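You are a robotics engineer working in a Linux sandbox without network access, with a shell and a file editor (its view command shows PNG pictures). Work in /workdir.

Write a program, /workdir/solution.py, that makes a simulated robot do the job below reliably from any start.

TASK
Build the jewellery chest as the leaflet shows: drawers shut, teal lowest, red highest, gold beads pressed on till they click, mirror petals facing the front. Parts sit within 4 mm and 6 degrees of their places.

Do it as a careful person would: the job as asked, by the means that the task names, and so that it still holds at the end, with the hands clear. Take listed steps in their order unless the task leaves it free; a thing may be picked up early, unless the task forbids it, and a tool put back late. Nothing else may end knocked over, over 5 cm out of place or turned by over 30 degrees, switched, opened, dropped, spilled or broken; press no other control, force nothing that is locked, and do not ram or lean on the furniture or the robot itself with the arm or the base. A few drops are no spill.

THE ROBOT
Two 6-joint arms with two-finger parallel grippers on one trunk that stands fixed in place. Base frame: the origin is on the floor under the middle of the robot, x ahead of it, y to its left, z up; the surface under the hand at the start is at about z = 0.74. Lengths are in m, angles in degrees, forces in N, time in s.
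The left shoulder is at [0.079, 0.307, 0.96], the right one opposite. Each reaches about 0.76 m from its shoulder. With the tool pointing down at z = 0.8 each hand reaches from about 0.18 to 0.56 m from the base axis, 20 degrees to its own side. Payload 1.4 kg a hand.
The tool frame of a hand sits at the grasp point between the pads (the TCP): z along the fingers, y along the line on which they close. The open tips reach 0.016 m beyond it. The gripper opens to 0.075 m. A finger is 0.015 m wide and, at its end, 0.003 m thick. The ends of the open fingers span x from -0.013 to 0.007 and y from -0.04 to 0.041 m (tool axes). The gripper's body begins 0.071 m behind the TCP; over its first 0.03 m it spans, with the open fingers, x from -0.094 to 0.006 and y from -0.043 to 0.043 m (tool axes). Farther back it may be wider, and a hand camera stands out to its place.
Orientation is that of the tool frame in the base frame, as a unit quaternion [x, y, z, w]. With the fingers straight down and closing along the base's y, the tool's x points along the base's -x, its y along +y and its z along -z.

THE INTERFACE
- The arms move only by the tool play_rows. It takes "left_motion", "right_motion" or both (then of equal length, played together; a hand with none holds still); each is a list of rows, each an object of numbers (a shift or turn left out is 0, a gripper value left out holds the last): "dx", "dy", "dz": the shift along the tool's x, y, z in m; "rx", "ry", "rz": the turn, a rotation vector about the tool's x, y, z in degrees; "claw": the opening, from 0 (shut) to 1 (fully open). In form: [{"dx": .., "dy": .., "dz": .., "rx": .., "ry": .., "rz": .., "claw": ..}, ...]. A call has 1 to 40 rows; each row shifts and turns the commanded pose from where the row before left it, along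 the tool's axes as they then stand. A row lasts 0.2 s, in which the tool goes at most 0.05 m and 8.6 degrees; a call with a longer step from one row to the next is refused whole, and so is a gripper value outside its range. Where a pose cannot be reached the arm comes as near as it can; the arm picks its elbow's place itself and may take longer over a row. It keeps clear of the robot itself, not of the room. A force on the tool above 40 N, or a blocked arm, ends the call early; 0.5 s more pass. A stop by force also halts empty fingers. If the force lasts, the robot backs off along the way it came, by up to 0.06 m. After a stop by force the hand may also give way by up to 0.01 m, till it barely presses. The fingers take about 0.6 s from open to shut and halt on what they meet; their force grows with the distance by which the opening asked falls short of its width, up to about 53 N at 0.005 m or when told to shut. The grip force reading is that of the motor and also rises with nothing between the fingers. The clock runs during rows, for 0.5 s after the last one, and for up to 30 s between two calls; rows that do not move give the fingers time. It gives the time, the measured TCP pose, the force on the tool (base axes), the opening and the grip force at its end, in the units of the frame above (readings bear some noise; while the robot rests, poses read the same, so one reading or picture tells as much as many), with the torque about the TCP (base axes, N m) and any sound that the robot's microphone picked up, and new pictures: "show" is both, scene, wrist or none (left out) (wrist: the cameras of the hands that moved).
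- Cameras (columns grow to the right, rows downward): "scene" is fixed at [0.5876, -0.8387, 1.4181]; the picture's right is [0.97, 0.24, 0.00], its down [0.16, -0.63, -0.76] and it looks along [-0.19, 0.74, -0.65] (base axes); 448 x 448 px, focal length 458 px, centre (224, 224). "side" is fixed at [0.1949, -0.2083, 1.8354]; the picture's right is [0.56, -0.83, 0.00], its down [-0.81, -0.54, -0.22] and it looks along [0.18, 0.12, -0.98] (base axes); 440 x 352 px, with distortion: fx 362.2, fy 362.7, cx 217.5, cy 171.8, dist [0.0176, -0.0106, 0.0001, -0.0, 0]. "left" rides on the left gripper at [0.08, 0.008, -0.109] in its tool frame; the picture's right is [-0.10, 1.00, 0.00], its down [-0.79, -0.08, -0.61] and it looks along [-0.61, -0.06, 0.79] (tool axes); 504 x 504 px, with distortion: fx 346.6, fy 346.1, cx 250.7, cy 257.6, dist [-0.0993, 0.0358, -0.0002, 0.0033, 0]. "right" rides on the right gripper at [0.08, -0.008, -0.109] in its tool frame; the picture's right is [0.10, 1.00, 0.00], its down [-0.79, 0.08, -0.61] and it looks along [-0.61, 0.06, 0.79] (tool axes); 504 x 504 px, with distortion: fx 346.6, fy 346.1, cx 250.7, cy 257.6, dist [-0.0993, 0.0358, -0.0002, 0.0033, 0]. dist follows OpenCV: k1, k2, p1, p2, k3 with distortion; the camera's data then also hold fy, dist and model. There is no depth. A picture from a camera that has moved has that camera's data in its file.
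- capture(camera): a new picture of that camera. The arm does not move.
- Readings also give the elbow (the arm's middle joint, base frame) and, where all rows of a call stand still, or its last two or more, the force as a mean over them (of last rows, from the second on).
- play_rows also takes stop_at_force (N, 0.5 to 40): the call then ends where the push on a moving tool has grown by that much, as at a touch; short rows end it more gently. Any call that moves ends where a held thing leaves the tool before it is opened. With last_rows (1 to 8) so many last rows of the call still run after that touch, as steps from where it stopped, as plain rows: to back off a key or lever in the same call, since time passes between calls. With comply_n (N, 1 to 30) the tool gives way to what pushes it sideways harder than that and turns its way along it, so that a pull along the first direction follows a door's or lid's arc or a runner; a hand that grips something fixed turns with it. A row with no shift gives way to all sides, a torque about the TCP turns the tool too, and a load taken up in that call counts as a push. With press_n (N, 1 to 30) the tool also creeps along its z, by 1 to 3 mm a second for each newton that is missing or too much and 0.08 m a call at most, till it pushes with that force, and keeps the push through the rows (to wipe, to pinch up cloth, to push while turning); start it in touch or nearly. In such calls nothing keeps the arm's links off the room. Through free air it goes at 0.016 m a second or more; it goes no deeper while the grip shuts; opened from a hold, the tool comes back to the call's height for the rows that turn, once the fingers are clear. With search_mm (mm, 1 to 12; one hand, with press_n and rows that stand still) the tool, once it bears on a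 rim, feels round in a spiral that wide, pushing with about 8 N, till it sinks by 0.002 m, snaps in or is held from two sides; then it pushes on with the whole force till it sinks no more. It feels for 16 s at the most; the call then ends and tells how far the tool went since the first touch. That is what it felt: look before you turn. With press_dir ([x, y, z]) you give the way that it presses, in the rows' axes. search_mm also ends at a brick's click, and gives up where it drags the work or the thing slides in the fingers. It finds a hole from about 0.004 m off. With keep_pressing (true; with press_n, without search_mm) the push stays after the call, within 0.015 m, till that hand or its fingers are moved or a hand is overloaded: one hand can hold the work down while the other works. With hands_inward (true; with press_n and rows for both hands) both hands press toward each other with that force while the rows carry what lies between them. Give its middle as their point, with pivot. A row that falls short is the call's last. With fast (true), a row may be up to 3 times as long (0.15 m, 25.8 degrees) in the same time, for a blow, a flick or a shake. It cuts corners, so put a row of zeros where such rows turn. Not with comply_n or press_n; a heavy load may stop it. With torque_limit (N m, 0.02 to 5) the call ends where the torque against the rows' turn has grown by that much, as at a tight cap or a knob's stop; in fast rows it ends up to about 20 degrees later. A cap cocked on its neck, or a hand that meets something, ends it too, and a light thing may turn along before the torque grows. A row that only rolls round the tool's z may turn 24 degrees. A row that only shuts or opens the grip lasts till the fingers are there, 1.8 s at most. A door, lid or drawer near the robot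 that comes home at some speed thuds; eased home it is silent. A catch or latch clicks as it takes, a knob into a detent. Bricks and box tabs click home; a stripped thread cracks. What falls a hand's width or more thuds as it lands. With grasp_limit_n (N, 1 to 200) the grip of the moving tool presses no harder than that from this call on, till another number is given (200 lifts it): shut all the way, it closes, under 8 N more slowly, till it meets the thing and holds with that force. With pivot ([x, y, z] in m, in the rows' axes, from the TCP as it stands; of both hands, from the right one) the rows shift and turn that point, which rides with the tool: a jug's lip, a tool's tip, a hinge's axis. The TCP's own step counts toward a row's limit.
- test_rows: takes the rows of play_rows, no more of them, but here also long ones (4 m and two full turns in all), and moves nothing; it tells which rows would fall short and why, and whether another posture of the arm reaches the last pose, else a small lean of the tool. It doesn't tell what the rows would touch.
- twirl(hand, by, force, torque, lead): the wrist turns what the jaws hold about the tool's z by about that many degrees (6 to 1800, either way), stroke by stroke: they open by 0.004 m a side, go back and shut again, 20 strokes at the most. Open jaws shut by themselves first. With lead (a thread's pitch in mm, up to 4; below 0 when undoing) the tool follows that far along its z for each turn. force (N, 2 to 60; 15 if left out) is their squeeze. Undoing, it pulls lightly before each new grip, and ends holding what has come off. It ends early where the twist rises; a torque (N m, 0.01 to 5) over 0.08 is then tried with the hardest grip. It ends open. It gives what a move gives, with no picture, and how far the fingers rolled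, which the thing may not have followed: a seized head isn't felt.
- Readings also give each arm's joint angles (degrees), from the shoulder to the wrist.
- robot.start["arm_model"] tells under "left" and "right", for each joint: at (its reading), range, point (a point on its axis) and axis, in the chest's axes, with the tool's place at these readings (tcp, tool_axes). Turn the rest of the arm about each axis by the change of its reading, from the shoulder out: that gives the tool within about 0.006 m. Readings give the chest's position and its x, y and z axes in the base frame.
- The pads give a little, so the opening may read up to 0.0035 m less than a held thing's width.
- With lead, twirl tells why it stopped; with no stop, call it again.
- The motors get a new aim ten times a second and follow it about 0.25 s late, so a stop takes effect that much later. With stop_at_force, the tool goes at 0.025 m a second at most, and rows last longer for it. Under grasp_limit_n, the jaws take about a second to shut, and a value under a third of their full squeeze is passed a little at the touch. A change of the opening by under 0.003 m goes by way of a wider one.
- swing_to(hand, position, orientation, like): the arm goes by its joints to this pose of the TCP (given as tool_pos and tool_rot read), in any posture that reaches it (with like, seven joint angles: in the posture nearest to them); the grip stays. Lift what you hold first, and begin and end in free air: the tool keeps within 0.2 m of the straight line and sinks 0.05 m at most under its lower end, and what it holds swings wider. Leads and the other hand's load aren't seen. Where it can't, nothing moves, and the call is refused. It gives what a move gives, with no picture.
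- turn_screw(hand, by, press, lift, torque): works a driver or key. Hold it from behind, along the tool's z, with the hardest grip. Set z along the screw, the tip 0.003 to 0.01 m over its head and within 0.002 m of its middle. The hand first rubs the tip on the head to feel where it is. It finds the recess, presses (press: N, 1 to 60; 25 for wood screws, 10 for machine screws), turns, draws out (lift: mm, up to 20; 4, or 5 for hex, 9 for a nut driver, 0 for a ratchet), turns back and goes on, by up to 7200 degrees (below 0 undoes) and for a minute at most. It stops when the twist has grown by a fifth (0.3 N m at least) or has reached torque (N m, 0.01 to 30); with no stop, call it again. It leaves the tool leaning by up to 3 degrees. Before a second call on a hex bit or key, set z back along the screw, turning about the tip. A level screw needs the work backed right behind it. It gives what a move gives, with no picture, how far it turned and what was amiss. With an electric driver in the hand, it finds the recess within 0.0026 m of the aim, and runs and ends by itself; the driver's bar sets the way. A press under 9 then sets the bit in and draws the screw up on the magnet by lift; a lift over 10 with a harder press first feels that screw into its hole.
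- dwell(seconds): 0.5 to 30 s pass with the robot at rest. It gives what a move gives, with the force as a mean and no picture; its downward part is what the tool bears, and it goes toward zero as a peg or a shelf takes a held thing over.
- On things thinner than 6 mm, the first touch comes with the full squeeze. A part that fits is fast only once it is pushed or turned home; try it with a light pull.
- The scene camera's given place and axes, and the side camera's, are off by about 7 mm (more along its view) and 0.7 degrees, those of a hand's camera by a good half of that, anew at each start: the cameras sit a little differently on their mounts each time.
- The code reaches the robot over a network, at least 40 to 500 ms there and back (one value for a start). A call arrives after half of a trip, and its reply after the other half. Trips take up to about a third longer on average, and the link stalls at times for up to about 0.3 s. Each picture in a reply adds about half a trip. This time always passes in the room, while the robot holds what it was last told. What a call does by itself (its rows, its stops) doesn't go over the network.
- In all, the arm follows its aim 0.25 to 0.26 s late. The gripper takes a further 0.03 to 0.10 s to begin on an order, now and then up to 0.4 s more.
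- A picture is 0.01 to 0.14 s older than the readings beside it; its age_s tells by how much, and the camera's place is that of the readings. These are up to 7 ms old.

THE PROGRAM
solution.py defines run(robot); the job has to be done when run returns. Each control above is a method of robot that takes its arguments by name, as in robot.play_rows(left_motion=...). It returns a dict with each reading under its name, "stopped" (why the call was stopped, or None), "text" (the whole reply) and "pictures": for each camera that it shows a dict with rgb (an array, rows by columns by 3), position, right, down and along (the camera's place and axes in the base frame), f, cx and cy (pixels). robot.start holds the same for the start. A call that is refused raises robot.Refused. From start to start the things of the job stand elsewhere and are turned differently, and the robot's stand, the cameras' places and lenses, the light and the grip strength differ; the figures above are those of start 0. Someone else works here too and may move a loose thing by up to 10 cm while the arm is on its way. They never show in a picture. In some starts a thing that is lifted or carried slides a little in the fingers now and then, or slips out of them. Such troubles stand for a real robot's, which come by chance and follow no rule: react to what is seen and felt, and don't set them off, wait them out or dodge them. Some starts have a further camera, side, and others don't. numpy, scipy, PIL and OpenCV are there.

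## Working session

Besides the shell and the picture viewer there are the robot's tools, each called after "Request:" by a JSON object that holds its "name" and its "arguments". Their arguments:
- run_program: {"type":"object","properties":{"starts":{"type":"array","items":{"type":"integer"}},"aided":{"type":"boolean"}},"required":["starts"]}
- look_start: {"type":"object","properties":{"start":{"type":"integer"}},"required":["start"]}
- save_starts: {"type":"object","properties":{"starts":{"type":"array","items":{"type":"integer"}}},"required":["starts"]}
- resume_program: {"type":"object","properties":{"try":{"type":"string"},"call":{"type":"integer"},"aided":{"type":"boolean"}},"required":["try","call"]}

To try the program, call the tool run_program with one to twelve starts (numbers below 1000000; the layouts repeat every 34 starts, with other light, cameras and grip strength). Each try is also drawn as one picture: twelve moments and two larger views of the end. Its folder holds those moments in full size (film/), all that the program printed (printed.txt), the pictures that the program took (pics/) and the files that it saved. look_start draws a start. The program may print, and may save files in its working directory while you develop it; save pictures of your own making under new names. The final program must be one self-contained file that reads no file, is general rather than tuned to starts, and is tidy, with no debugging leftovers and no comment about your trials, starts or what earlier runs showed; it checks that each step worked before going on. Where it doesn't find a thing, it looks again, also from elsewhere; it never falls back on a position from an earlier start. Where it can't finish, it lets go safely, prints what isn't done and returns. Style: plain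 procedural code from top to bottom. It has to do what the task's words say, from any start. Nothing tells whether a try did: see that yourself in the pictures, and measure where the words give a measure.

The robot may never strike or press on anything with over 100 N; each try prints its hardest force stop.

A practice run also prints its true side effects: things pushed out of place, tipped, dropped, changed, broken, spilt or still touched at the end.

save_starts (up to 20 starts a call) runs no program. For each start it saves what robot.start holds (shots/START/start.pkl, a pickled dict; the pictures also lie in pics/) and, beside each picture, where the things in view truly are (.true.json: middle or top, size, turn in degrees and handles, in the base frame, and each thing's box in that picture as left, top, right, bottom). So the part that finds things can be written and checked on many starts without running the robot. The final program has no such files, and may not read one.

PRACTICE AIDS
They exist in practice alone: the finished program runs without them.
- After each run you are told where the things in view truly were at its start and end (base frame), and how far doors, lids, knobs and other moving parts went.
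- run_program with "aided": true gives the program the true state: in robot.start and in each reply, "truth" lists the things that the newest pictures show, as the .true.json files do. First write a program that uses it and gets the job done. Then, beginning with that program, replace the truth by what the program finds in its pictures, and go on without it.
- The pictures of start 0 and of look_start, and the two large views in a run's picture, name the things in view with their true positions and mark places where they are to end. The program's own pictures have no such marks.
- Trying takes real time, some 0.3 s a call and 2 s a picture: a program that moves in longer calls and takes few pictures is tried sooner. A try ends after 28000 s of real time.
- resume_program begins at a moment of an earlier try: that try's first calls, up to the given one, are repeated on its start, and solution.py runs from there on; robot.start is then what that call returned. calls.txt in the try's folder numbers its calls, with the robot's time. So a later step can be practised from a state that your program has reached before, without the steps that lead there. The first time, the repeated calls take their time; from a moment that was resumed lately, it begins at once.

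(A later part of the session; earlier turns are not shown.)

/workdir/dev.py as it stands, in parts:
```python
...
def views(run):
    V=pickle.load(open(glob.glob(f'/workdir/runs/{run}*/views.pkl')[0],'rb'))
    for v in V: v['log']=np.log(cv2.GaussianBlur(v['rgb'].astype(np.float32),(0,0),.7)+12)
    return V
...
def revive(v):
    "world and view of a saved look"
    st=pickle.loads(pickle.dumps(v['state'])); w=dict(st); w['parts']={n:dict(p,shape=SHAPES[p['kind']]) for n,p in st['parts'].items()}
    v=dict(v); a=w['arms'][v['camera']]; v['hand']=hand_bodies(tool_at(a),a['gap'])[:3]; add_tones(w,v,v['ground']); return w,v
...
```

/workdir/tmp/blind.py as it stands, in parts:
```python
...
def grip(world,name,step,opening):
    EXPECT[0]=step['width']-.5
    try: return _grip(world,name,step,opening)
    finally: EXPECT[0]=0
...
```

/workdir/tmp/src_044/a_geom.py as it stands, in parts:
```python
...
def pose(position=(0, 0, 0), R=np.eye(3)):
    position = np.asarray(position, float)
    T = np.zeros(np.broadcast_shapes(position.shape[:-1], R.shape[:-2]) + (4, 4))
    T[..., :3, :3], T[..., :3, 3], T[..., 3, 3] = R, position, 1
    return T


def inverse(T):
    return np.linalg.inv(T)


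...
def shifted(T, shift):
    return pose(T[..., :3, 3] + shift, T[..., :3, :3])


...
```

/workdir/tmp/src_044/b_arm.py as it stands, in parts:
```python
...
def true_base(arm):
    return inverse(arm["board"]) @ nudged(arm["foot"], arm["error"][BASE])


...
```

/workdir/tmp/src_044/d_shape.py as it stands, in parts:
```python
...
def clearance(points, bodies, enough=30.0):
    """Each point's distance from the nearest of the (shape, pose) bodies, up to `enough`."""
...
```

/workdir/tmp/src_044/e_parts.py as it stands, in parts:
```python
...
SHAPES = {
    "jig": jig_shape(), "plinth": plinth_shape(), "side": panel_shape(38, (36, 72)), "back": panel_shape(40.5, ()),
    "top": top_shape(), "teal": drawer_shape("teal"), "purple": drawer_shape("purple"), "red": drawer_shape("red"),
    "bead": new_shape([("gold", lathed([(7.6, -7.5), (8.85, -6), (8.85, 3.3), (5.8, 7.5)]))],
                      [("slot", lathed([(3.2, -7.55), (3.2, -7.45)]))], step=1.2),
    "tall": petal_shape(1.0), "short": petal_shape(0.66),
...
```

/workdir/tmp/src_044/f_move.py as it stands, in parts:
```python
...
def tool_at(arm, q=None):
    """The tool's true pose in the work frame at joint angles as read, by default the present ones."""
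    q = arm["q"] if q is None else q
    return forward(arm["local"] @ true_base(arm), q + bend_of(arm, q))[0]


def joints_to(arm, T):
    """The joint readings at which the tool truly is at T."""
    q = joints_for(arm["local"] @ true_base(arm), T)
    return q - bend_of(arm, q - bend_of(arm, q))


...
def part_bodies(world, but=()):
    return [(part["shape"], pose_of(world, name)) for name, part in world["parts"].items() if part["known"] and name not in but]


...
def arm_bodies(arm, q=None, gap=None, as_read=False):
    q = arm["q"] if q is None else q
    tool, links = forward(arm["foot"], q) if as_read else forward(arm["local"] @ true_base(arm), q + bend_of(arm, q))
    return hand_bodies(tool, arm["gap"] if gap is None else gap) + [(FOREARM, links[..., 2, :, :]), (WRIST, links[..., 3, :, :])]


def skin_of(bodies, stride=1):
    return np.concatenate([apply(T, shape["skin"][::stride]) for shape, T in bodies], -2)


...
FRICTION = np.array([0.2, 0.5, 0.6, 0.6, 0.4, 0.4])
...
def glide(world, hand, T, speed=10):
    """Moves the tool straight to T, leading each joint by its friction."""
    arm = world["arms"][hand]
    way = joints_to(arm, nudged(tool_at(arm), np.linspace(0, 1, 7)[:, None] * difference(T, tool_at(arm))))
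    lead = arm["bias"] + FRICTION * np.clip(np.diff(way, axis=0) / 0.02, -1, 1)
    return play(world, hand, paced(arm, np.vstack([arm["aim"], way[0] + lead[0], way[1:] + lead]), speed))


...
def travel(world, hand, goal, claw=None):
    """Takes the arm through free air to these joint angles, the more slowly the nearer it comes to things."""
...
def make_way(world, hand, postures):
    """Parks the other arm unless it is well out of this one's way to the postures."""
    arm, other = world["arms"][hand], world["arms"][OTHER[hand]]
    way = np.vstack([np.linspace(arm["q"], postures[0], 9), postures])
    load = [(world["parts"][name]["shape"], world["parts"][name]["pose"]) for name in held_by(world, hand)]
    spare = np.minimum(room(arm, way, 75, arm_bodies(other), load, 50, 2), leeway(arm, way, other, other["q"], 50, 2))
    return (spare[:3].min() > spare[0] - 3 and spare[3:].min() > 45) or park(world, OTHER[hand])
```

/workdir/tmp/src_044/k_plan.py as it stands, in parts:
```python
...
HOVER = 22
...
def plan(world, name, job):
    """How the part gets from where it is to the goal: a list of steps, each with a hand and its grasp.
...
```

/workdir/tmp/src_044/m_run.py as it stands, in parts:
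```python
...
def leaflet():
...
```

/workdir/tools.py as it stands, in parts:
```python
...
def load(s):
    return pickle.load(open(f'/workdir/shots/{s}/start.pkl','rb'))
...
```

```bash
cd /workdir && cat src/k_plan.py; cat tmp/devlog.py | head -120; cat lg smx
```

```text
# ---------------------------------------------------------------- choosing grasps

BACK_OFF = pose(-Z * 45)
HOVER = 22
# Depth and cost of the pinches, straight or aslant, that take a plate which lies flat.
FLAT = ((15.2, 60), (16.7, 75))
# The hand as a few balls, (x, z, radius) in the tool frame, for a first guess at whether two hands fit.
HAND_BALLS = np.array([(0, 9, 8), (-6, -5, 14), (-15, -25, 23), (-28, -48, 34), (-66, -68, 40), (-20, -72, 40),
                       (-44, -125, 42), (-44, -185, 48), (45, -118, 16), (90, -115, 24)], float)


def pinches_of(kind):
    """Places to pinch a part: point, closing axis, width, the spot (x, z) of the pads that meets the point, cost."""
    if kind in ("side", "back"):
        spots = [(0, 95, 0), (-24, 95, 0.5), (24, 95, 0.5), (-24, 52, 0.5), (24, 52, 0.5), (-24, 14, 1), (24, 14, 1), (0, 12, 1)]
        return ([((x, 0, z), Y, 5, (0.5, 0), cost) for x, z, cost in spots] + [((0, 0, 112), X, 29, (x, 8), 25) for x in (4.5, 5.5, 6.5)]
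                + [((0, 0, -7), X, 29, (1.5, 11), 60)] + [((0, 0, -7), X, 29, (x, depth), cost) for x in (1.5, -2.8) for depth, cost in FLAT])
    if kind == "top":
        rim = [(-35, -30), (-35, 0), (-35, 30), (-20, -43), (-20, 43)]
        return ([((18, y, 17), X, 18, (0.5, depth), abs(y) / 40) for y in (-30, 0, 30) for depth in (11, 13)]
                + [((x, y, 5.5), Z, 11, (0.5, 2), 1 + abs(y) / 40) for x, y in rim])
    if kind == "bead":
        return [((0, 0, 0), Y, 17.5, (x, 12.3), abs(x - 0.5) / 3) for x in (-2.2, 0.5, 3.3)]
    if kind in ("tall", "short"):
        height = SHAPES[kind]["high"][2]
        spots = [(0, 0, 1.5), (0, 0.45, 0), (0, 0.7, 0.5), (0, 0.82, 1.5), (-0.15, 0.5, 1), (0.15, 0.5, 1)]
        return ([((x * height, 0, z * height), Y, 5.5, (0.5, 7), cost) for x, z, cost in spots]
                + [((0, 0, z * height), X, width * height, (0.5, depth), cost)
                   for z, width, depth, cost in [(0.29, 0.617, 8, 5), (0.52, 0.585, 8, 6)] + [(0.29, 0.617, *each) for each in FLAT]])
    peg = [((-10, 0, 16.5), turn(roll * X) @ Y, 6, (x, 11.5), abs(roll) / 30) for roll in (-60, -30, 0, 30, 60) for x in (-4.5, 5.5)]
    return peg + [((x, side * 38.5, z), Y, 3, (0.5, 10), 4) for side in (-1, 1) for x, z in ((18, 24), (21, 29))]


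def grasps_for(world, part):
    """Tool poses on a part, with their widths and costs: its pinches at every angle that it leaves free.

    Beads and drawers are taken from above, unless they have fallen."""
    kind = part["kind"]
    small = kind in ("bead", "teal", "purple", "red")
    key = "grasps", kind, small and not part["fallen"]
    if key not in world:
        grasps = []
        for point, axis, width, (x, z), cost in pinches_of(kind):
            for y in (axis, -axis):
                for along in turn(np.arange(0, 360, 7.5 if small else 15)[:, None] * axis) @ (Y if axis[0] else X):
                    G = pose(point, np.c_[cross(y, along), y, along]) @ pose((-x, 0, -z))
                    hands = hand_bodies(G, width + 5) + [finger for shift in (2.5 * (width < 4) * X, -12 * Z)
                                                         for finger in hand_bodies(G @ pose(shift), width + 26)[1:3]]
                    if (along[2] < -0.35 or not key[2]) and distance_to(SHAPES[kind], skin_of(hands)).min() > 0.8:
                        grasps.append((G, width, cost))
        world[key] = [np.array(column, float) for column in zip(*grasps)]
    return world[key]


def spins_of(kind):
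    """The turns that leave a part as it is."""
    return pose(R=turn(np.arange(0, 360, {"bead": 15, "back": 180}.get(kind, 360))[:, None] * Z))


def posture_cost(arm, q):
    margin = joint_margin(arm, q).min(0)
    barred = sum(8 * np.exp(-(length(q - each).min(0) / 20) ** 2) for each in arm["barred"])
    return np.where(margin > 1.5, np.maximum(14 - margin, 0) / 4 + barred, np.inf)


def crowding(spare):
    """The cost of having so little room."""
    return np.where(spare > 1.5, np.maximum(7 - spare, 0) ** 2 / 2, np.inf)


def opening_at(arm, q, width, bodies):
    """How wide the fingers are best opened around a part of this width in these postures, and the room left then."""
    spare = [room(arm, q, width + extra, bodies).min() for extra in (22, 14, 8)]
    best = np.argmax(np.minimum(spare, (6, 4.5, 3)) + (0.2, 0.1, 0))
    return width + (22, 14, 8)[best], spare[best]


def meeting(world, name, giver, held, taken, widths):
    """Joint angles for the giver at which the part can change from the one grasp to the other."""
    one, two, chance, count = world["arms"][giver], world["arms"][OTHER[giver]], world["chance"], 1500
    R = hand_turns(chance, (-30, 110) if giver == "right" else (-110, 30), (0, 110), (-115, 115), count)
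    giving = pose(between_arms(world) + chance.uniform((230, -90, -70), (390, 90, 60), (count, 3)), R)
    taking = giving @ inverse(held) @ taken
    q, p = (joints_to(arm, np.stack([T, T @ BACK_OFF])) for arm, T in ((one, giving), (two, taking)))
    cost = posture_cost(one, q) + posture_cost(two, p) + length(q[0] - one["q"]) / 100 + np.abs(p[0, :, 5]) / 100
    cost += np.maximum(np.abs(p[1, :, 0]) - 60, 0) / 10 + np.maximum(-190 - giving[:, 0, 3], 0) / 30
    cost[joint_margin(two, p).min(0) < 8] = np.inf
    bodies, load = obstacles(world, [name]), [(world["parts"][name]["shape"], inverse(held))]
    for i in [i for i in np.argsort(cost)[:25] if cost[i] < 6]:
        if min(room(two, p[:, i], widths[1] + 26, arm_bodies(one, q[0, i], widths[0])).min(),
               room(one, q[:, i], widths[0] + 22, arm_bodies(two, p[0, i], widths[1])).min()) < 7:
            return None
        if min(leeway(two, p[:, i], one, q[0, i]).min(), room(one, q[:, i], widths[0] + 22, bodies, load).min() - 15,
               room(two, p[:, i], widths[1] + 26, bodies).min() - 15) > 10:
            return q[0, i]
    return None


def cheapest_chain(starts, swaps, ends):
    """The (hand, grasp) steps, with up to three changes of hand, that cost least in all."""
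    best = np.inf, None
    for hand in HANDS:
        value, came = starts[hand], []
        for _ in range(4):
            total = value + ends[hand]
            if total.min() < best[0]:
                chain = [(hand, total.argmin())]
                for origin in came[::-1]:
                    chain.insert(0, (OTHER[chain[0][0]], origin[chain[0][1]]))
                best = total.min(), chain
            through = value[:, None] + swaps[hand]
            value, came, hand = through.min(0), came + [through.argmin(0)], OTHER[hand]
    return best[1]


def plan(world, name, job):
    """How the part gets from where it is to the goal: a list of steps, each with a hand and its grasp.

    The first step has the part's pose to pick it at, later ones a meeting, the last one the goal as turned.
    Where there is no way to the goal, the last step lacks it, and the part is only to be laid down better."""
    part, arms, way = world["parts"][name], world["arms"], job["way"]
    goal = shifted(job["goal"], -job["short"] * way)
    (grasps, widths, costs), spins, bodies = grasps_for(world, part), spins_of(part["kind"]), obstacles(world, [name])
    if part["holder"]:
        grasps = np.concatenate([grasps, inverse(part["pose"])[None]])
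        widths, costs = np.r_[widths, arms[part["holder"]]["gap"]], np.r_[costs, 0]
    poses = {"pick": pose_of(world, name) @ spins, "put": goal @ spins}
    lever = length(cross(grasps[:, :3, 3] - centre_of(part["shape"]), way @ goal[:3, :3]))
    joints, cost, guessed, costs = {}, {}, {}, {hand: costs / 2 for hand in HANDS}
    for step in part["tried"]:
        costs[step["hand"]] += 2 * np.exp(-length(difference(grasps, step["grasp"]) / np.repeat((12, 25), 3)) ** 2)
    miss = (job["goal"] - poses["pick"][0])[:3, 3]
    out = (miss @ way - job["entry"] - 12) * way if length(cross(miss, way)) < 12 and miss @ way < job["entry"] + 5 else 32 * Z
    outside = (job["short"] - job["entry"]) * way
    for end, clear in (("pick", [out]), ("put", [outside - 14 * way, outside + job["aside"] - (HOVER + 3) * way])):
        T = poses[end][:, None] @ grasps
        outline = np.array([np.vstack([apply(P, shape["corners"]) for shape, P in hand_bodies(np.eye(4), width + 8)]) for width in widths])
        guessed[end] = crowding(clearance(apply(T, outline), bodies, 8).min(-1))
        for hand in HANDS:
            joints[end, hand] = joints_to(arms[hand], np.stack([T @ BACK_OFF, T] + [shifted(T, shift) for shift in clear]))
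            cost[end, hand] = guessed[end] + posture_cost(arms[hand], joints[end, hand]) + costs[hand]
            cost[end, hand] += (1 + T[..., 2, 2]) / 2 + (lever / 20 if end == "put" else 0)
            if end == "pick" and part["holder"]:
                cost[end, hand] = np.where((np.arange(len(grasps)) == len(grasps) - 1) & (hand == part["holder"]), 0, np.inf)[None]
    balls = apply(grasps, HAND_BALLS[:, :2] @ [X, Z]).astype(np.float32)
    apart = np.min([length(balls[:, None, k] - balls[None, :, m]) - HAND_BALLS[k, 2] - HAND_BALLS[m, 2]
                    for k in range(len(HAND_BALLS)) for m in range(len(HAND_BALLS))], 0)
    swaps = {hand: np.where(apart > 6, 4 + np.maximum(30 - apart, 0) / 10 + costs[OTHER[hand]], np.inf) for hand in HANDS}
    checked, laying = {}, 200 + 25 * grasps[:, 2, 2]
    for count in range(750):
        ends = {hand: np.minimum(cost["put", hand].min(0) + np.where(count < 600, 0, np.inf), laying) for hand in HANDS}
        chain = cheapest_chain({hand: cost["pick", hand].min(0) for hand in HANDS}, swaps, ends)
        if chain is None:
            break
        steps = [{"hand": hand, "grasp": grasps[i], "width": widths[i], "out": out} for hand, i in chain]
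        for end, k in (("put", -1), ("pick", 0))[:1 if part["holder"] else 2]:
            hand, i = chain[k]
            spin = cost[end, hand][:, i].argmin()
            if end == "put" and ends[hand][i] == laying[i]:
                continue
            if (end, hand, spin, i) not in checked:
                q = joints[end, hand][:, spin, i]
                opening, spare = opening_at(arms[hand], q[:2], widths[i], bodies)
                spare = min(spare, room(arms[hand], q[1:], widths[i], bodies).min())
                cost[end, hand][spin, i] += max(crowding(spare) - guessed[end][spin, i], 0) + (widths[i] + 22 - opening) / 7
                checked[end, hand, spin, i] = True
                break
            steps[k][end] = poses[end][spin]
        else:
            for step, (hand, i), (_, j) in zip(steps[1:], chain, chain[1:]):
                if (hand, i, j) not in checked:
                    checked[hand, i, j] = meeting(world, name, hand, grasps[i], grasps[j], widths[[i, j]])
                step["meeting"] = checked[hand, i, j]
                if step["meeting"] is None:
                    swaps[hand][i, j] = np.inf
                    break
            else:
                return steps
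    return None
import pickle, traceback, time, base64, zlib
np.set_printoptions(suppress=True,precision=2,linewidth=200)
VIEWS=[]; DEPTH=[0]; W=[None]
LOG=open('log.txt','w')
def P(*a): print(' '*DEPTH[0]+'%.0f'%(W[0]['reply']['t'] if W[0] else 0),*a,file=LOG,flush=True)
def said(world):
    r=world['reply']; return [l for l in r['text'].split('\n') if l and not l.startswith(('left_','right_','t:','chest','left joints','right joints','truth'))]
def show_truth(world,*keys):
    for t in world['reply'].get('truth',[]):
        if any(k in t['name'] for k in keys): print('   truth',t['name'],t['centre'],t['size'],t['yaw'],t['tilt'],t['foot_top_z'])
def brief(x):
    if isinstance(x,np.ndarray) and x.shape==(4,4): return 'T'+brief(np.r_[x[:3,3],turn_of(x)])
    if isinstance(x,np.ndarray) and x.shape==(6,6): return 'sd'+brief(np.sqrt(np.abs(np.diag(x))))
    if isinstance(x,np.ndarray): return str(x.round(1).tolist()).replace(', ',' ').replace('-0.0','0').replace('.0','') if x.size<8 else 'arr'
    if isinstance(x,(float,np.floating)): return '%.2f'%x
    if isinstance(x,(str,int,bool,np.bool_)) or x is None: return str(x)
    if isinstance(x,tuple): return '('+','.join(map(brief,x))+')'
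    return '.'
def traced(name,enter=True):
    f=globals()[name]
    def g(*a,**k):
        if enter: P('>',name,*[brief(x) for x in a if brief(x)!='.'])
        DEPTH[0]+=1; t=time.process_time()
        try: r=f(*a,**k)
        finally: DEPTH[0]-=1
        t=time.process_time()-t
        if not enter or r is False: P('<',name,*([] if enter else [x for x in a if isinstance(x,str)]),brief(r),'cpu %.1f'%t if t>3 else '')
        return r
    globals()[name]=g
_look=look
def look(world,hand,*a,**k):
    v=_look(world,hand,*a,**k); arm=world['arms'][hand]
    VIEWS.append({**{k:v[k] for k in('rgb','pose','lens','dist','camera','placed','doubt','hand')},'ground':world.get(hand+' ground'),'state':state_of(world),'t':world['reply']['t'],'truth':world['reply'].get('truth')})
    VIEWS[-1]['hand']=[T for _,T in v['hand']]; v['no']=len(VIEWS)-1
    P(f'look#{len(VIEWS)-1}',hand[0],'' if v['placed'] else 'UNPLACED',brief(v.get('miss')))
    return v
_fit=fit_bodies
def fit_bodies(sights,bodies,doubt):
    r=_fit(sights,bodies,doubt); kind=lambda sh:([k for k,s in SHAPES.items() if s is sh]+['peg' if sh is PEG else '?'])[0]
    P('fit',*[v.get('no') for v,_ in sights],kind(bodies[0][0]),brief(difference(r[0],bodies[0][1])),'%.2f'%r[1])
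    for view,_ in sights:
        if 'no' in view: VIEWS[view['no']].setdefault('fits',[]).append((view['pose'],[(kind(sh),r[0]@inverse(bodies[0][1])@T) for sh,T in bodies]))
    return r
_note=note
def note(world,reply):
    W[0]=world; r=_note(world,reply); s=[l for l in said(world) if not l.startswith(('Moved','ok','done'))]
    if reply.get('stopped') or any(k in reply.get('text','') for k in ('click','thud','short by','sound','heard','left the')): P('!!',reply.get('stopped'),s,*([brief(a['q']) for a in world['arms'].values()] if 'short by' in reply['text'] else []))
    return r
_stroke=stroke
def stroke(world,hand,T,way,back):
    r=_stroke(world,hand,T,way,back); P('stroke',hand[0],brief(difference(tool_at(world['arms'][hand]),T)),'' if r else 'FAILED'); return r
_creep=creep
def creep(world,hand,corners):
    n,job=CUR; arm=world['arms'][hand]; tip=lambda:apply(tool_at(arm)@inverse(corners[1]),job['mouth'])-job['mouth']; t0=tip()
    r=_creep(world,hand,corners); P('stroke',hand[0],'from',brief(t0),'tip',brief(tip()),'F',world['reply'][hand+'_contact_force']); return r
_claw=set_claw
def set_claw(world,hand,gap):
    _claw(world,hand,gap); P('claw',hand,brief(float(gap)),'->',brief(world['arms'][hand]['gap']))
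_plan=plan
def plan(world,name,*a):
    t=time.process_time(); st=_plan(world,name,*a)
    if world is W[0]: P('plan',name,'%.1fs'%(time.process_time()-t),st and [(s['hand'],*s['grasp'][:3,3].round().astype(int).tolist(),*s['grasp'][:3,2].round(1).tolist(),int(s['width'])) for s in st],'' if not st or 'put' in st[-1] else 'LAY')
    return st
_shove=shove
def shove(world,hand,way,distance,most=10):
    global play
    old=play; arm=world['arms'][hand]; T0=tool_at(arm)
    def play(w,h,aims,*a,**k):
        r=old(w,h,aims,*a,**k); P('  push',brief(difference(tool_at(arm),T0)),'lead',brief(difference(tool_at(arm,arm['aim']-arm['bias']),tool_at(arm))),'F',w['reply'][h+'_contact_force']); return r
    P('shove',brief(float(distance)))
    try: return _shove(world,hand,way,distance,most)
    finally: play=old
def state_of(world):
    return pickle.loads(pickle.dumps({**{k:v for k,v in world.items() if k not in('robot','reply','parts') and 'grasps' not in k},'parts':{n:{k:v for k,v in p.items() if k!='shape'} for n,p in world['parts'].items()}}))
_peck=peck
def peck(world,name,job,*a):
    r=_peck(world,name,job,*a); P('pecked',brief(difference(pose_of(world,name),a[0]))); return r
def restore(robot,state):
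    w={'chance':np.random.default_rng(0),**state,'robot':robot}; w['parts']={n:dict(p,shape=SHAPES[p['kind']]) for n,p in state['parts'].items()}; note(w,robot.start); return w
for _n in ('find','pick','hand_over','put','take_aim','peck','grip','let_go','press','seat','rub','drive','snap_on','set_down','steady','drag','study_bead'): traced(_n)
for _n in ('travel',): 
    _tr=travel
    def travel(*a,**k):
        r=_tr(*a,**k)
        if not r: P('travel FAILED',a[1])
        return r
_insp=inspect
def inspect(world,name,job,goal):
    r=_insp(world,name,job,goal); P('inspect',brief(r),brief(difference(world['parts'][name]['pose'],goal))); return r
CHECK={}; CUR=[None,None]
_mount=mount
def mount(world,name,job):
    CHECK[name]=(world['reply']['t'],state_of(world)); P('=====',name)
    CUR[:]=name,job
    if name==globals().get('STOP'): return False
    r=_mount(world,name,job)
    if not r and ('bead' in name or 'petal' in name):
        print('Not done:',name)
        if world['parts'][name]['holder']: set_down(world,name)
        return True
    return r
_run=run
def run(robot):
    try:
        if 'RESUME' in globals():
            first,state=pickle.loads(zlib.decompress(base64.b64decode(RESUME))); world=restore(robot,state)
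            jobs=leaflet(); names=list(jobs)
            if state.get('resync'):
                for h in HANDS: resync(world,h)
            for name in names[names.index(first):]:
                if not mount(world,name,jobs[name]): print('Not done:',name); break
            for hand in HANDS: park(world,hand)
        else: _run(robot)
    except Exception: print(traceback.format_exc()[-450:])
    pickle.dump(VIEWS,open('views.pkl','wb')); pickle.dump(CHECK,open('check.pkl','wb'))

#!/bin/bash
# lg RUN [from-pattern] : compact log (free strokes hidden)
f=$(ls /workdir/runs/$1*/log.txt | head -1)
awk -v p="${2:-.}" '$0~p{on=1} on' $f | grep -v 'stroke . \[[^t]*$' | grep -v '> grip\|> let_go' | cut -c1-${W:-130} | head -${3:-70}
#!/bin/bash
# smx RUN : only the jobs with mishaps
/workdir/sm $1 | python3 -c "
import sys,re
for l in sys.stdin:
    if l.startswith('#'): print(l.strip()[-3:],end=':'); continue
    print(*[m for m in re.findall(r'\S+:\d+\([^)]*\)',l) if re.search('!|STOP|THUD|SHORT|take|pres[0-9]|find',m)])
"
```

```bash
cd /workdir && awk '/===== tall/{on=1} on' runs/044_start293*/log.txt | cut -c1-150 | head -50; ls runs/044_start293*/ runs/044_start293*/film; grep -n "" runs/044_start293*/calls.txt | awk -F'[: ]+' '{print}' | grep -E " 12[5-9][0-9]\.?" | cut -c1-200 | head -30
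```

```text
1248 ===== tall petal
1248 plan tall petal 1.4s [('left', -7, 0, 59, 1.0, 0.0, -0.3, 5)] 
1248 > pick tall petal
 1263 stroke l [2.6 -5.1 1.6 -0.2 0.3 0] 
 1265 stroke l [-0.8 0.8 -0.6 0.2 0.1 0.2] 
 1265 look#79 l  [-1.4 -1.1 0.2 -0.1 -0.1 0]
 1265 fit 79 tall [0.1 0.9 0.1 1 -0.1 -2.1] 0.77
 1265 > grip tall petal 27.50
  1268 stroke l [-0.8 0.1 -0.4 0.1 -0.2 -0.2] 
  1270 claw left 0.00 -> 6.20
1272 > put tall petal T[20.5 0 152.5 0 0 -90]
 1285 stroke l [2.6 -0.4 -8.1 -0.2 -0.6 0.2] 
 1288 stroke l [0.5 0 0.8 0 -0.2 -0.2] 
 1288 > take_aim tall petal T[20.5 0 152.5 0 0 -90]
  1288 look#80 l UNPLACED None
  1288 fit 80 top [-0.4 0.8 -0.6 0.1 0 -0.4] 0.28
  1292 look#81 r  [-7.2 -11 -0.9 0.7 -0.2 -0.3]
  1292 fit 81 top [-0.8 1 -0.2 -0.1 0 0.5] 0.40
  1297 look#82 r UNPLACED [-7 14.6 0.4 0.1 -0.1 -0.9]
  1297 fit 82 top [-0.3 6.3 1.2 0 -0.1 -0.1] 0.36
  1301 look#83 r UNPLACED None
  1301 fit 83 top [0.9 1.1 0.7 0 -0.1 0.1] 0.25
 1304 stroke l [1.1 0 0.4 0 -0.2 0.1] 
 1304 > take_aim tall petal T[20.5 0 152.5 0 0 -90]
  1304 look#84 l UNPLACED None
  1304 fit 84 top [0.6 -0.5 0.2 0 0 0.4] 0.30
  1309 look#85 r UNPLACED None
  1309 fit 85 top [0.2 4.5 1 0.1 -0.1 0.6] 0.51
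  1316 look#86 r UNPLACED None
  1316 fit 86 top [0 1.3 1 -0.1 -0.1 0] 0.52
  1316 fit 85 86 tall [0 -10.7 1 -0.5 1 0] 0.74
 1316 > peck tall petal T[20.5 0 152.5 0 0 -90] 3
  1319 stroke l [-0.1 0.2 -2.6 0.1 -0.1 0.2] 
  1322 stroke l [0.3 -0.8 0.7 0 0.3 -0.2] 
  1324 stroke l [-0.3 0.8 0.7 0.1 -0.2 0.1] 
  1327 stroke l [0.2 -0.6 -0.3 -0.1 0.2 0] 
  1330 stroke l from [0 -0.7 5.7] tip [-0.9 0.2 -8.8] F [-0.8, 0.4, 0.7]
  1330 pecked [-0.8 0.2 1.7 0.1 0.3 0]
 1330 > drive tall petal T[20.5 0 152.5 0 0 -90] 0
  1330 shove 3.68
  1331   push [-0.2 -1.1 -3.1 -0.2 0 -0.1] lead [-1.1 0.1 -10.1 0.6 0.8 0.3] F [0.0, -0.2, 1.1]
  1332   push [-0.2 -2.2 -3.2 -0.4 -0.5 -0.1] lead [-1 1.7 -13.1 0.9 1.3 0.4] F [0.7, 0.4, 1.4]
  1333   push [-0.2 -2.3 -3.6 -0.5 -0.6 -0.4] lead [-1.1 2.7 -16.3 1.2 1.6 0.7] F [-0.8, 0.9, 1.7]
  1334   push [0 -2 -3.4 -0.5 -0.7 -0.3] lead [-1.3 3.3 -18.6 1.4 1.9 0.8] F [-0.2, 0.1, 2.5]
 1336 > let_go left 28.20 0
  1338 claw left 28.20 -> 28.30
1341 > seat tall petal T[20.5 0 152.5 0 0 -90]
 1341 look#87 r UNPLACED None
 1341 fit 87 top [1 1.2 0.4 -0.1 0 -0.3] 0.41
 1351 look#88 l UNPLACED None
runs/044_start293/:
calls.txt
check.pkl
film
film.png
log.txt
pics
printed.txt
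solution.py
views.pkl

runs/044_start293/film:
00_0s.png
01_61s.png
02_104s.png
03_173s.png
04_278s.png
05_447s.png
06_617s.png
07_865s.png
08_1065s.png
09_1316s.png
10_1548s.png
11_1866s.png
518:518 1254.6 s play_rows
519:519 1261.0 s play_rows
520:520 1262.9 s play_rows
521:521 1265.1 s play_rows
522:522 1265.5 s capture
523:523 1268.2 s play_rows
524:524 1270.0 s play_rows
525:525 1272.3 s play_rows
526:526 1281.8 s play_rows
527:527 1282.9 s play_rows
528:528 1285.1 s play_rows
529:529 1287.8 s play_rows
530:530 1288.2 s capture
531:531 1292.5 s play_rows
532:532 1292.9 s capture
533:533 1296.7 s play_rows
534:534 1297.2 s capture
```

```bash
cd /workdir && cat dev.py; cat tmp/blind.py | head -70; cat runs/044_start293/printed.txt | head -30
```

```text
import sys,glob; sys.path.insert(0,'/workdir')
from tools import *
for _f in sorted(glob.glob('/workdir/src/*.py')): exec(compile(open(_f).read(),_f,'exec'),globals())
np.set_printoptions(suppress=True,precision=2,linewidth=200)
def rect(view,origin,u,v,nu,nv,res=.25,tick=10):
    "image with rows along -v, columns along u; nu=(min,max)"
    U,V=np.meshgrid(np.arange(nu[0],nu[1],res),np.arange(nv[1],nv[0],-res))
    P=np.array(origin,float)+U[...,None]*np.array(u)+V[...,None]*np.array(v)
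    q=pixels_of(view,P).astype(np.float32)
    im=cv2.remap(view['rgb'],q[...,0],q[...,1],cv2.INTER_CUBIC)
    im=(255*(im/255.)**.75).astype(np.uint8)
    for a in range(int(np.ceil(nu[0]/tick))*tick,int(nu[1]),tick):
        c=int(round((a-nu[0])/res)); cv2.putText(im,str(a),(c-8,12),0,.35,(255,0,0))
        for b in range(int(np.ceil(nv[0]/tick))*tick,int(nv[1]),tick):
            r=int(round((nv[1]-b)/res)); cv2.drawMarker(im,(c,r),(255,0,0),cv2.MARKER_CROSS,4)
    for b in range(int(np.ceil(nv[0]/tick))*tick,int(nv[1]),tick): cv2.putText(im,str(b),(0,int(round((nv[1]-b)/res))+4),0,.35,(255,0,0))
    return im
def views(run):
    V=pickle.load(open(glob.glob(f'/workdir/runs/{run}*/views.pkl')[0],'rb'))
    for v in V: v['log']=np.log(cv2.GaussianBlur(v['rgb'].astype(np.float32),(0,0),.7)+12)
    return V
def overlay(view,bodies,screens=(),k=2,crop=None,colour=(255,0,0),gamma=.7):
    im=up((255*(view['rgb']/255.)**gamma).astype(np.uint8),k)
    for i,(sh,T) in enumerate(bodies):
        px=edge_evidence(view,sh,T,T[:3,3],list(screens)+list(bodies[:i])+list(bodies[i+1:]),np.zeros(1))[3]
        for p in (px+.5)*k-.5: cv2.circle(im,(int(p[0]*8),int(p[1]*8)),6,colour,-1,cv2.LINE_AA,3)
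    return im if crop is None else im[crop[1]*k:crop[3]*k,crop[0]*k:crop[2]*k]

def revive(v):
    "world and view of a saved look"
    st=pickle.loads(pickle.dumps(v['state'])); w=dict(st); w['parts']={n:dict(p,shape=SHAPES[p['kind']]) for n,p in st['parts'].items()}
    v=dict(v); a=w['arms'][v['camera']]; v['hand']=hand_bodies(tool_at(a),a['gap'])[:3]; add_tones(w,v,v['ground']); return w,v
def shown(v,k=1,crop=None,model=False):
    "saved view with its fits drawn"
    w,v=revive(v); im=up((255*(v['rgb']/255.)**.7).astype(np.uint8),k)
    F=[(v['pose'],[(p['kind'],pose_of(w,n)) for n,p in w['parts'].items() if p['known']])] if model else v.get('fits',[])
    for (T,bodies),col in zip(F,[(255,0,0),(0,255,0),(0,80,255),(255,255,0)]*3):
        u=dict(v,pose=T); B=[(SHAPES[n],P) for n,P in bodies]
        for i,(sh,P) in enumerate(B):
            px=edge_evidence(u,sh,P,P[:3,3],B[:i]+B[i+1:]+v['hand'],np.zeros(1))[3]
            for p in (px+.5)*k-.5: cv2.circle(im,(int(p[0]*8),int(p[1]*8)),5,col,-1,cv2.LINE_AA,3)
    return im if crop is None else im[int(crop[1]*k):int(crop[3]*k),int(crop[0]*k):int(crop[2]*k)]
SHAPES['peg']=PEG
"blind kinematic run: python blind.py start... [-v] [-f job]"
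exec(open('/workdir/dev.py').read())
import time
FRICTION[:]=0
args=sys.argv[1:]; VERB='-v' in args
FROM=args[args.index('-f')+1] if '-f' in args else None
PATH=[]; ROWS=[0]; EXPECT=[0]; NOTES=[]; LOOKS=[0]
def play(world,hand,aims,claw=None,**o):
    a=world['arms'][hand]
    for n in held_by(world,hand) if len(aims)>7 and world.get('real') else []: PATH.append((n,apply(tool_at(a,np.array(aims)-a['bias'])@world['parts'][n]['pose'],[centre_of(world['parts'][n]['shape'])])[:,0]))
    a['aim']=np.array(aims[-1]); a['q']=a['aim']-a['bias']; ROWS[0]+=len(aims)+3
    if claw is not None: a['gap']=max(claw,EXPECT[0]) if claw==0 else claw
    return True
def resync(w,h): pass
def look(world,hand): LOOKS[0]+=1; return {'placed':True,'camera':hand,'hand':[],'pose':true_camera(world['arms'][hand],world['arms'][hand]['q'])[0]}
def refit(world,view,name,doubt,T=None,**k): return (world['parts'][name]['pose'] if T is None else T),0.9,1.0
def sight_peg(*a): pass
def see_held(*a,**k): return np.True_
def anchor(*a): return np.bool_(np.random.rand()<0.7)
def thrust(*a): return 0
def shove(world,hand,way,distance,most=10):
    a=world['arms'][hand]; held=held_by(world,hand)
    d=min(distance,(JOB['goal']-pose_of(world,held[0]))[:3,3]@way) if held else distance-3
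    world['snapped']|=bool(held) and JOB['snaps']
    play(world,hand,[joints_to(a,shifted(tool_at(a),d*way))+a['bias']]); return d
_grip=grip
def grip(world,name,step,opening):
    EXPECT[0]=step['width']-.5
    try: return _grip(world,name,step,opening)
    finally: EXPECT[0]=0
CPU={}
def wrap(n,bad=lambda r:r is None or r is False):
    f=globals()[n]
    def g(*a,**k):
        t=time.process_time(); r=f(*a,**k); CPU[n]=CPU.get(n,0)+time.process_time()-t
        if n!='set_down' and bad(r) and a[0].get('real') and (n!='plan' or 'fall' not in sys.argv[0]): NOTES.append(n+' FAILED')
        if n=='drag' and r: NOTES.append('DRAG')
        if n=='plan' and r and a[0].get('real'): NOTES.append(' '.join('%s%s'%(s['hand'][0],s['grasp'][:3,3].round().astype(int).tolist()) for s in r).replace(', ',' ')+' %.0fs'%(time.process_time()-t))
        return r
    globals()[n]=g
for n in ('travel','viewpoint','look_aslant','plan','press','pick','hand_over','put','seat','arrive','steady','drag','set_down'): wrap(n)
def blind_world(s,seed=0):
    class R: start=load(s)
    w=new_world(R); org=origin(s); rng=np.random.default_rng(s+seed); w['reply']={'text':''}; w['real']=True
    for a in w['arms'].values(): a['board']=pose(org); a['stray']=False; a['error'][OFFSET]=rng.normal(size=6)*ERROR_SPREAD[OFFSET]
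    beads=[n for n in STREWN if 'bead' in n]; tb=[]
    for t in truth(s):
        c=np.array(t['centre'])*1000-org
        if 'chest top' in t['name']: w['parts']['top']['pose']=part_pose(c*(1,1,0),t['yaw']+90)
        if 'bead' in t['name']: tb.append(c)
    for n,c in zip(beads,sorted(tb,key=lambda c:-c[1])): w['parts'][n]['pose']=part_pose((c[0],c[1],7.5))
    for p in w['parts'].values(): p['known']=p['sure']=True
    return w,org
TRIES=1; cache={}
if __name__=='__main__':
  for s in [int(a) for a in args if a.isdigit()]:
    w,org=blind_world(s); w.update(cache); CPU.clear(); ROWS[0]=LOOKS[0]=0; out=[]; on=FROM is None
    for h in HANDS: park(w,h)
    for name,JOB in leaflet().items():
        on=on or name.startswith(FROM); NOTES.clear()
        ok=mount(w,name,JOB) if on else True
        if VERB and on or not ok or any('FAILED' in n for n in NOTES): out.append('   %-18s %s %s'%(name,'ok' if ok else 'NOT DONE',' | '.join(NOTES)))
        w['parts'][name].update(pose=JOB['goal'],holder=None)
        if not ok:
            for h in HANDS: a=w['arms'][h]; a['q']=a['aim']=np.array([20 if h=='left' else -20,-15,0,75,0,0.])
    print(s,org.round(),between_arms(w).round(),'robot %.0fs looks %d cpu'%(ROWS[0]*.2,LOOKS[0]),{k:int(CPU[k]) for k in ('travel','viewpoint','plan','steady')}); print('\n'.join(out),flush=True)
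    pickle.dump(PATH,open(f'/workdir/tmp/path{s}.pkl','wb')); PATH.clear()
    cache={k:v for k,v in w.items() if 'grasps' in k}
Not done: tall petal
The chest is built.
```

```bash
cd /workdir && cat > tmp/t90.py <<'E'
import sys; sys.argv=['x']
exec(open('/workdir/tmp/blind.py').read().split("TRIES=1")[0])
FRICTION[:]=[0.2, 0.5, 0.6, 0.6, 0.4, 0.4]
V=views('044_start293'); w,v=revive(V[79]); w['reply']={'text':''}
name='tall petal'; job=leaflet()[name]; JOB=job
CH=pickle.load(open('runs/044_start293/check.pkl','rb'))
w0=dict(CH[name][1]); w0['parts']={n:dict(p,shape=SHAPES[p['kind']]) for n,p in w0['parts'].items()}
steps=plan(w0,name,job); step=steps[0]; print(step['grasp'][:3,3],step['grasp'][:3,2])
a=w['arms']['left']; print('right q',w['arms']['right']['q'],'base',true_base(a)[:3,3])
FRICTION[:]=0
_p=play
def play(world,hand,aims,claw=None,**o):
    a=world['arms'][hand]; print('--play',hand,len(aims))
    for q in np.array(aims)[::2]-a['bias']:
        B=arm_bodies(a,q)
        pts=[skin_of([b]) for b in B]
        print('  ',tool_at(a,q)[:3,3].round(),q.round(),'low',[p[p[:,2].argmin()].round().astype(int).tolist() for p in (pts[0],pts[3],pts[5])],[round(float(clearance(p,part_bodies(world,[name]),60).min())) for p in pts])
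    return _p(world,hand,aims,claw,**o)
grip(w,name,step,27.5); glide(w,'left',shifted(tool_at(a),step['out']))
goal=pose(job["goal"][:3, 3], steps[-1]["put"][:3, :3]); part=w['parts'][name]
hover = shifted(goal, job["aside"] + 4 * job["lift"] * Z - (job["entry"] + HOVER) * job['way'])
q=joints_to(a, np.stack([hover, goal]) @ inverse(part["pose"]))
print(make_way(w,'left',q),travel(w,'left',q[0]))
E
OMP_NUM_THREADS=1 python tmp/t90.py 2>&1 | cut -c1-200
```

```text
[-6.63  0.   58.87] [ 0.97  0.   -0.26]
right q [-19.17 -15.17   0.59  74.66  -0.6    0.46] base [-459.56  353.53  213.83]
--play left 7
   [-145.  136.   79.] [-51.  30.  63. -67.  46. -17.] low [[-203, 182, 86], [-269, 160, 5], [-311, 107, 119]] [60, 56, 55, 60, 60, 60]
   [-134.  137.   75.] [-49.  32.  62. -68.  44. -16.] low [[-192, 184, 83], [-258, 161, 2], [-298, 107, 116]] [60, 52, 52, 60, 60, 60]
   [-129.  137.   74.] [-49.  33.  61. -68.  44. -15.] low [[-187, 183, 82], [-253, 161, 0], [-293, 107, 115]] [60, 51, 51, 60, 60, 60]
   [-120.  137.   72.] [-47.  34.  59. -68.  43. -15.] low [[-178, 183, 79], [-244, 160, -2], [-282, 106, 113]] [60, 48, 48, 60, 60, 60]
--play left 3
   [-120.  137.   72.] [-47.  34.  59. -68.  43. -15.] low [[-178, 183, 79], [-244, 160, -2], [-282, 106, 113]] [60, 48, 48, 60, 60, 60]
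   [-120.  137.   72.] [-47.  34.  59. -68.  43. -15.] low [[-178, 183, 79], [-244, 160, -2], [-282, 106, 113]] [60, 48, 48, 60, 60, 60]
--play left 6
   [-120.  137.   74.] [-47.  33.  60. -67.  43. -15.] low [[-179, 183, 82], [-245, 161, 0], [-283, 106, 115]] [60, 51, 51, 60, 60, 60]
   [-120.  137.   87.] [-47.  29.  60. -64.  43. -15.] low [[-179, 183, 95], [-245, 161, 14], [-283, 106, 129]] [60, 60, 60, 60, 60, 60]
   [-120.  137.  101.] [-47.  25.  60. -60.  43. -15.] low [[-179, 183, 108], [-245, 161, 27], [-283, 106, 142]] [60, 60, 60, 60, 60, 60]
--play left 34
   [-117.  136.  106.] [-47.  24.  59. -58.  42. -15.] low [[-175, 183, 114], [-241, 160, 32], [-279, 105, 147]] [60, 60, 60, 60, 60, 60]
   [-102.  129.  123.] [-46.  21.  55. -52.  41. -14.] low [[-161, 176, 131], [-227, 153, 50], [-263, 98, 165]] [60, 60, 60, 60, 60, 60]
   [-68. 135. 158.] [-41.  16.  49. -42.  36. -11.] low [[-126, 182, 166], [-192, 160, 85], [-224, 102, 201]] [60, 60, 60, 60, 60, 60]
   [-77. 149. 169.] [-38.   9.  50. -33.  28.  -5.] low [[-143, 114, 178], [-208, 155, 104], [-226, 124, 221]] [60, 60, 60, 60, 60, 60]
   [-93. 163. 178.] [-35.   2.  52. -24.  21.   2.] low [[-161, 135, 188], [-225, 191, 123], [-234, 146, 239]] [60, 60, 60, 60, 60, 60]
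   [-109.  173.  187.] [-33.  -5.  52. -14.  11.   9.] low [[-181, 155, 200], [-239, 225, 144], [-240, 168, 258]] [60, 60, 60, 60, 60, 60]
   [-88. 138. 217.] [-30.  -1.  38.  -2.  -3.  15.] low [[-161, 136, 234], [-206, 217, 180], [-202, 159, 293]] [60, 60, 60, 60, 60, 60]
   [-76. 114. 247.] [-28.   2.  27.   7. -15.  20.] low [[-148, 126, 266], [-178, 213, 211], [-173, 156, 324]] [60, 60, 60, 60, 60, 60]
   [-70.  94. 282.] [-26.   6.  15.  17. -27.  25.] low [[-137, 120, 301], [-152, 209, 243], [-148, 157, 357]] [60, 60, 60, 60, 60, 60]
   [-70.  77. 334.] [-23.  11.  -1.  31. -43.  33.] low [[-129, 120, 351], [-123, 204, 285], [-121, 164, 399]] [60, 60, 60, 60, 60, 60]
   [-24.  30. 351.] [-23.  29. -25.  35. -55.  33.] low [[-75, 84, 363], [-58, 158, 288], [-50, 134, 402]] [60, 60, 60, 60, 60, 60]
   [ 11.   2. 322.] [-23.  44. -39.  33. -63.  33.] low [[55, 62, 330], [30, 126, 248], [4, 115, 359]] [60, 60, 60, 60, 60, 60]
   [ 11.   9. 290.] [-22.  42. -29.  26. -64.  33.] low [[55, 69, 297], [31, 133, 215], [4, 122, 327]] [60, 60, 60, 60, 60, 60]
   [ 15.   9. 273.] [-22.  43. -27.  23. -64.  34.] low [[59, 69, 280], [34, 134, 198], [8, 122, 310]] [60, 60, 60, 60, 60, 60]
   [ 18.   9. 260.] [-22.  44. -26.  21. -64.  34.] low [[62, 69, 268], [38, 134, 186], [11, 122, 298]] [60, 57, 57, 60, 60, 60]
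   [ 21.   8. 249.] [-22.  45. -26.  19. -64.  34.] low [[65, 68, 257], [41, 133, 175], [14, 121, 286]] [60, 46, 47, 60, 60, 60]
   [ 22.   7. 243.] [-22.  46. -25.  18. -64.  34.] low [[66, 67, 251], [42, 132, 169], [16, 120, 281]] [58, 42, 42, 60, 60, 60]
True True
```

```bash
cd /workdir && cat tmp/t81.py; python tmp/t81.py 044_start293:78m,79m,80m,81m,82m,84m; grep -n "GRID" src/*.py | head -5; cat src/c_view.py | sed -n 50,125p
```

```text
exec(open('/workdir/dev.py').read())
ims=[]
for a in sys.argv[1:]:
    run,ks=a.split(':'); V=views(run)
    for k in ks.split(','):
        m=k.endswith('m'); k=k.rstrip('m')
        im=np.ascontiguousarray(cv2.resize(shown(V[int(k)],1,model=m),(400,400),interpolation=cv2.INTER_AREA)); cv2.putText(im,run[-3:]+' '+k,(3,14),0,.5,(255,255,0)); ims.append(im)
save(grid(ims,4),'b1.png')
src/c_view.py:6:GRID = 20.0
src/c_view.py:7:GRID_PHASE = np.array([2.0, 0.0])
src/c_view.py:100:    waves = np.stack([np.exp(2j * np.pi / GRID * heights[:, None] * slopes[(apart < 60) & (across == k), k]).sum(1)
src/c_view.py:103:    place = GRID_PHASE - np.angle(waves[best]) * GRID / (2 * np.pi)
src/c_view.py:104:    centre = np.r_[place + GRID * np.round((centre[:2] - place) / GRID), heights[best]]
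    rows, columns = view["rgb"].shape[:2]
    return ((pixels > margin) & (pixels < np.array([columns, rows]) - 1 - margin)).all(-1)


def pale_lines(view):
    """Points on thin pale lines over an even, cool ground, with the lines' normals."""
    grey = np.log(view["rgb"].astype(np.float32).mean(2) + 8)
    gx, gy, xx, xy, yy = (ndimage.gaussian_filter(grey, 1.2, order=order)
                          for order in ((0, 1), (1, 0), (0, 2), (1, 1), (2, 0)))
    half = np.hypot((xx - yy) / 2, xy)
    across, along = (xx + yy) / 2 - half, (xx + yy) / 2 + half
    angle = np.arctan2(2 * xy, xx - yy) / 2 + np.pi / 2
    nx, ny = np.cos(angle), np.sin(angle)
    offset = -(gx * nx + gy * ny) / np.minimum(across, -1e-6)
    crest = (across < -0.008) & (np.abs(along) < -0.35 * across) & (np.abs(offset) * np.maximum(abs(nx), abs(ny)) <= 0.5)
    rows, columns = np.nonzero(crest)
    normals = np.c_[nx[crest], ny[crest]]
    pixels = np.c_[columns, rows] + offset[crest][:, None] * normals
    one, middle, two = (sample(view["log"], pixels + side * normals) for side in (-3.5, 0, 3.5))
    ground = (one + two) / 2
    contrast = (middle - ground).mean(1)
    good = (in_picture(view, pixels, 4) & (np.abs(one - two).max(1) < 0.09) & (contrast > 0.025) & (contrast < 0.5)
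            & (ground[:, 0] - ground[:, 2] < 0.25))
    return pixels[good], normals[good]


def grid_fit(view, pixels, normals, guess, spread):
    """The camera's pose from the board's grid, up to whole squares, and its weight matrix.

    spread tells how far off the guess may be in mm and degrees.  Gives None without enough grid."""
    if len(pixels) < 80:
        return None
    rays = rays_of(view, pixels)
    planes = unit(cross(rays, rays_of(view, pixels + normals[:, ::-1] * [-1, 1])))
    R, centre = guess[:3, :3], guess[:3, 3].copy()
    for width in np.geomspace(max(0.04, np.radians(3 * spread[1])), 0.03, 10):
        outer = planes @ R.T
        across = (np.abs(outer[:, 1]) > np.abs(outer[:, 0])).astype(int)
        miss, A = outer[np.arange(len(outer)), 1 - across], cross(outer, np.eye(3)[1 - across])
        trust, prior = (1 + (miss / width) ** 2) ** -2, 100 / spread[1] ** 4
        pull = prior * np.radians(turn_of(R @ guess[:3, :3].T))
        R = turn(-np.degrees(np.linalg.solve(A.T @ (A * trust[:, None]) + prior * np.eye(3), A.T @ (trust * miss) + pull))) @ R
    outer = rays @ R.T
    keep = (np.abs(miss) < 0.12) & (outer[:, 2] < -0.15 * length(outer))
    rays, across, slopes = rays[keep], across[keep], outer[keep, :2] / -outer[keep, 2:]
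    if len(rays) < 80:
        return None
    apart = length(slopes[::len(rays) // 40, None] - slopes) * centre[2]
    apart = apart[np.minimum(*[((apart < 45) & (across == k)).sum(1) for k in (0, 1)]).argmax()]
    heights = centre[2] + np.arange(-3 * spread[0], 3 * spread[0] + 0.1, 0.5)
    waves = np.stack([np.exp(2j * np.pi / GRID * heights[:, None] * slopes[(apart < 60) & (across == k), k]).sum(1)
                      for k in (0, 1)], 1)
    best = np.abs(waves).sum(1).argmax()
    place = GRID_PHASE - np.angle(waves[best]) * GRID / (2 * np.pi)
    centre = np.r_[place + GRID * np.round((centre[:2] - place) / GRID), heights[best]]
    each, phase, direction = np.arange(len(rays)), GRID_PHASE[across], np.eye(3)[1 - across]
    for reach, width in zip((60, 60, 80, 110, 150, 200, 280, 900, 900, 900), (6, 4, 4, 3, 3, 3, 3, 2, 1.5, 1.5)):
        outer = rays @ R.T
        hit = centre[across] - centre[2] * outer[each, across] / outer[:, 2]
        to_line = np.zeros_like(outer)
        to_line[each, across], to_line[:, 2] = np.round((hit - phase) / GRID) * GRID + phase - centre[across], -centre[2]
        plane = cross(to_line, direction)
        scale = view["lens"][0, 0] / length((plane @ R)[:, :2])
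        miss = (plane * outer).sum(1) * scale
        A = np.c_[cross(outer, direction), np.radians(cross(outer, plane))] * scale[:, None]
        trust = np.clip(1 - (miss / width) ** 2, 0, 1) ** 2 * (apart < reach)
        H = A.T @ (A * trust[:, None])
        step = -np.linalg.solve(H + np.diag([0.02] * 3 + [1.0] * 3), A.T @ (trust * miss))
        centre, R = centre + step[:3], turn(step[3:]) @ R
    hits = np.abs(miss) < 0.8
    if hits.mean() < 0.75 or min((hits & (across == k)).sum() for k in (0, 1)) < 30:
        return None
    return pose(centre, R), H
```

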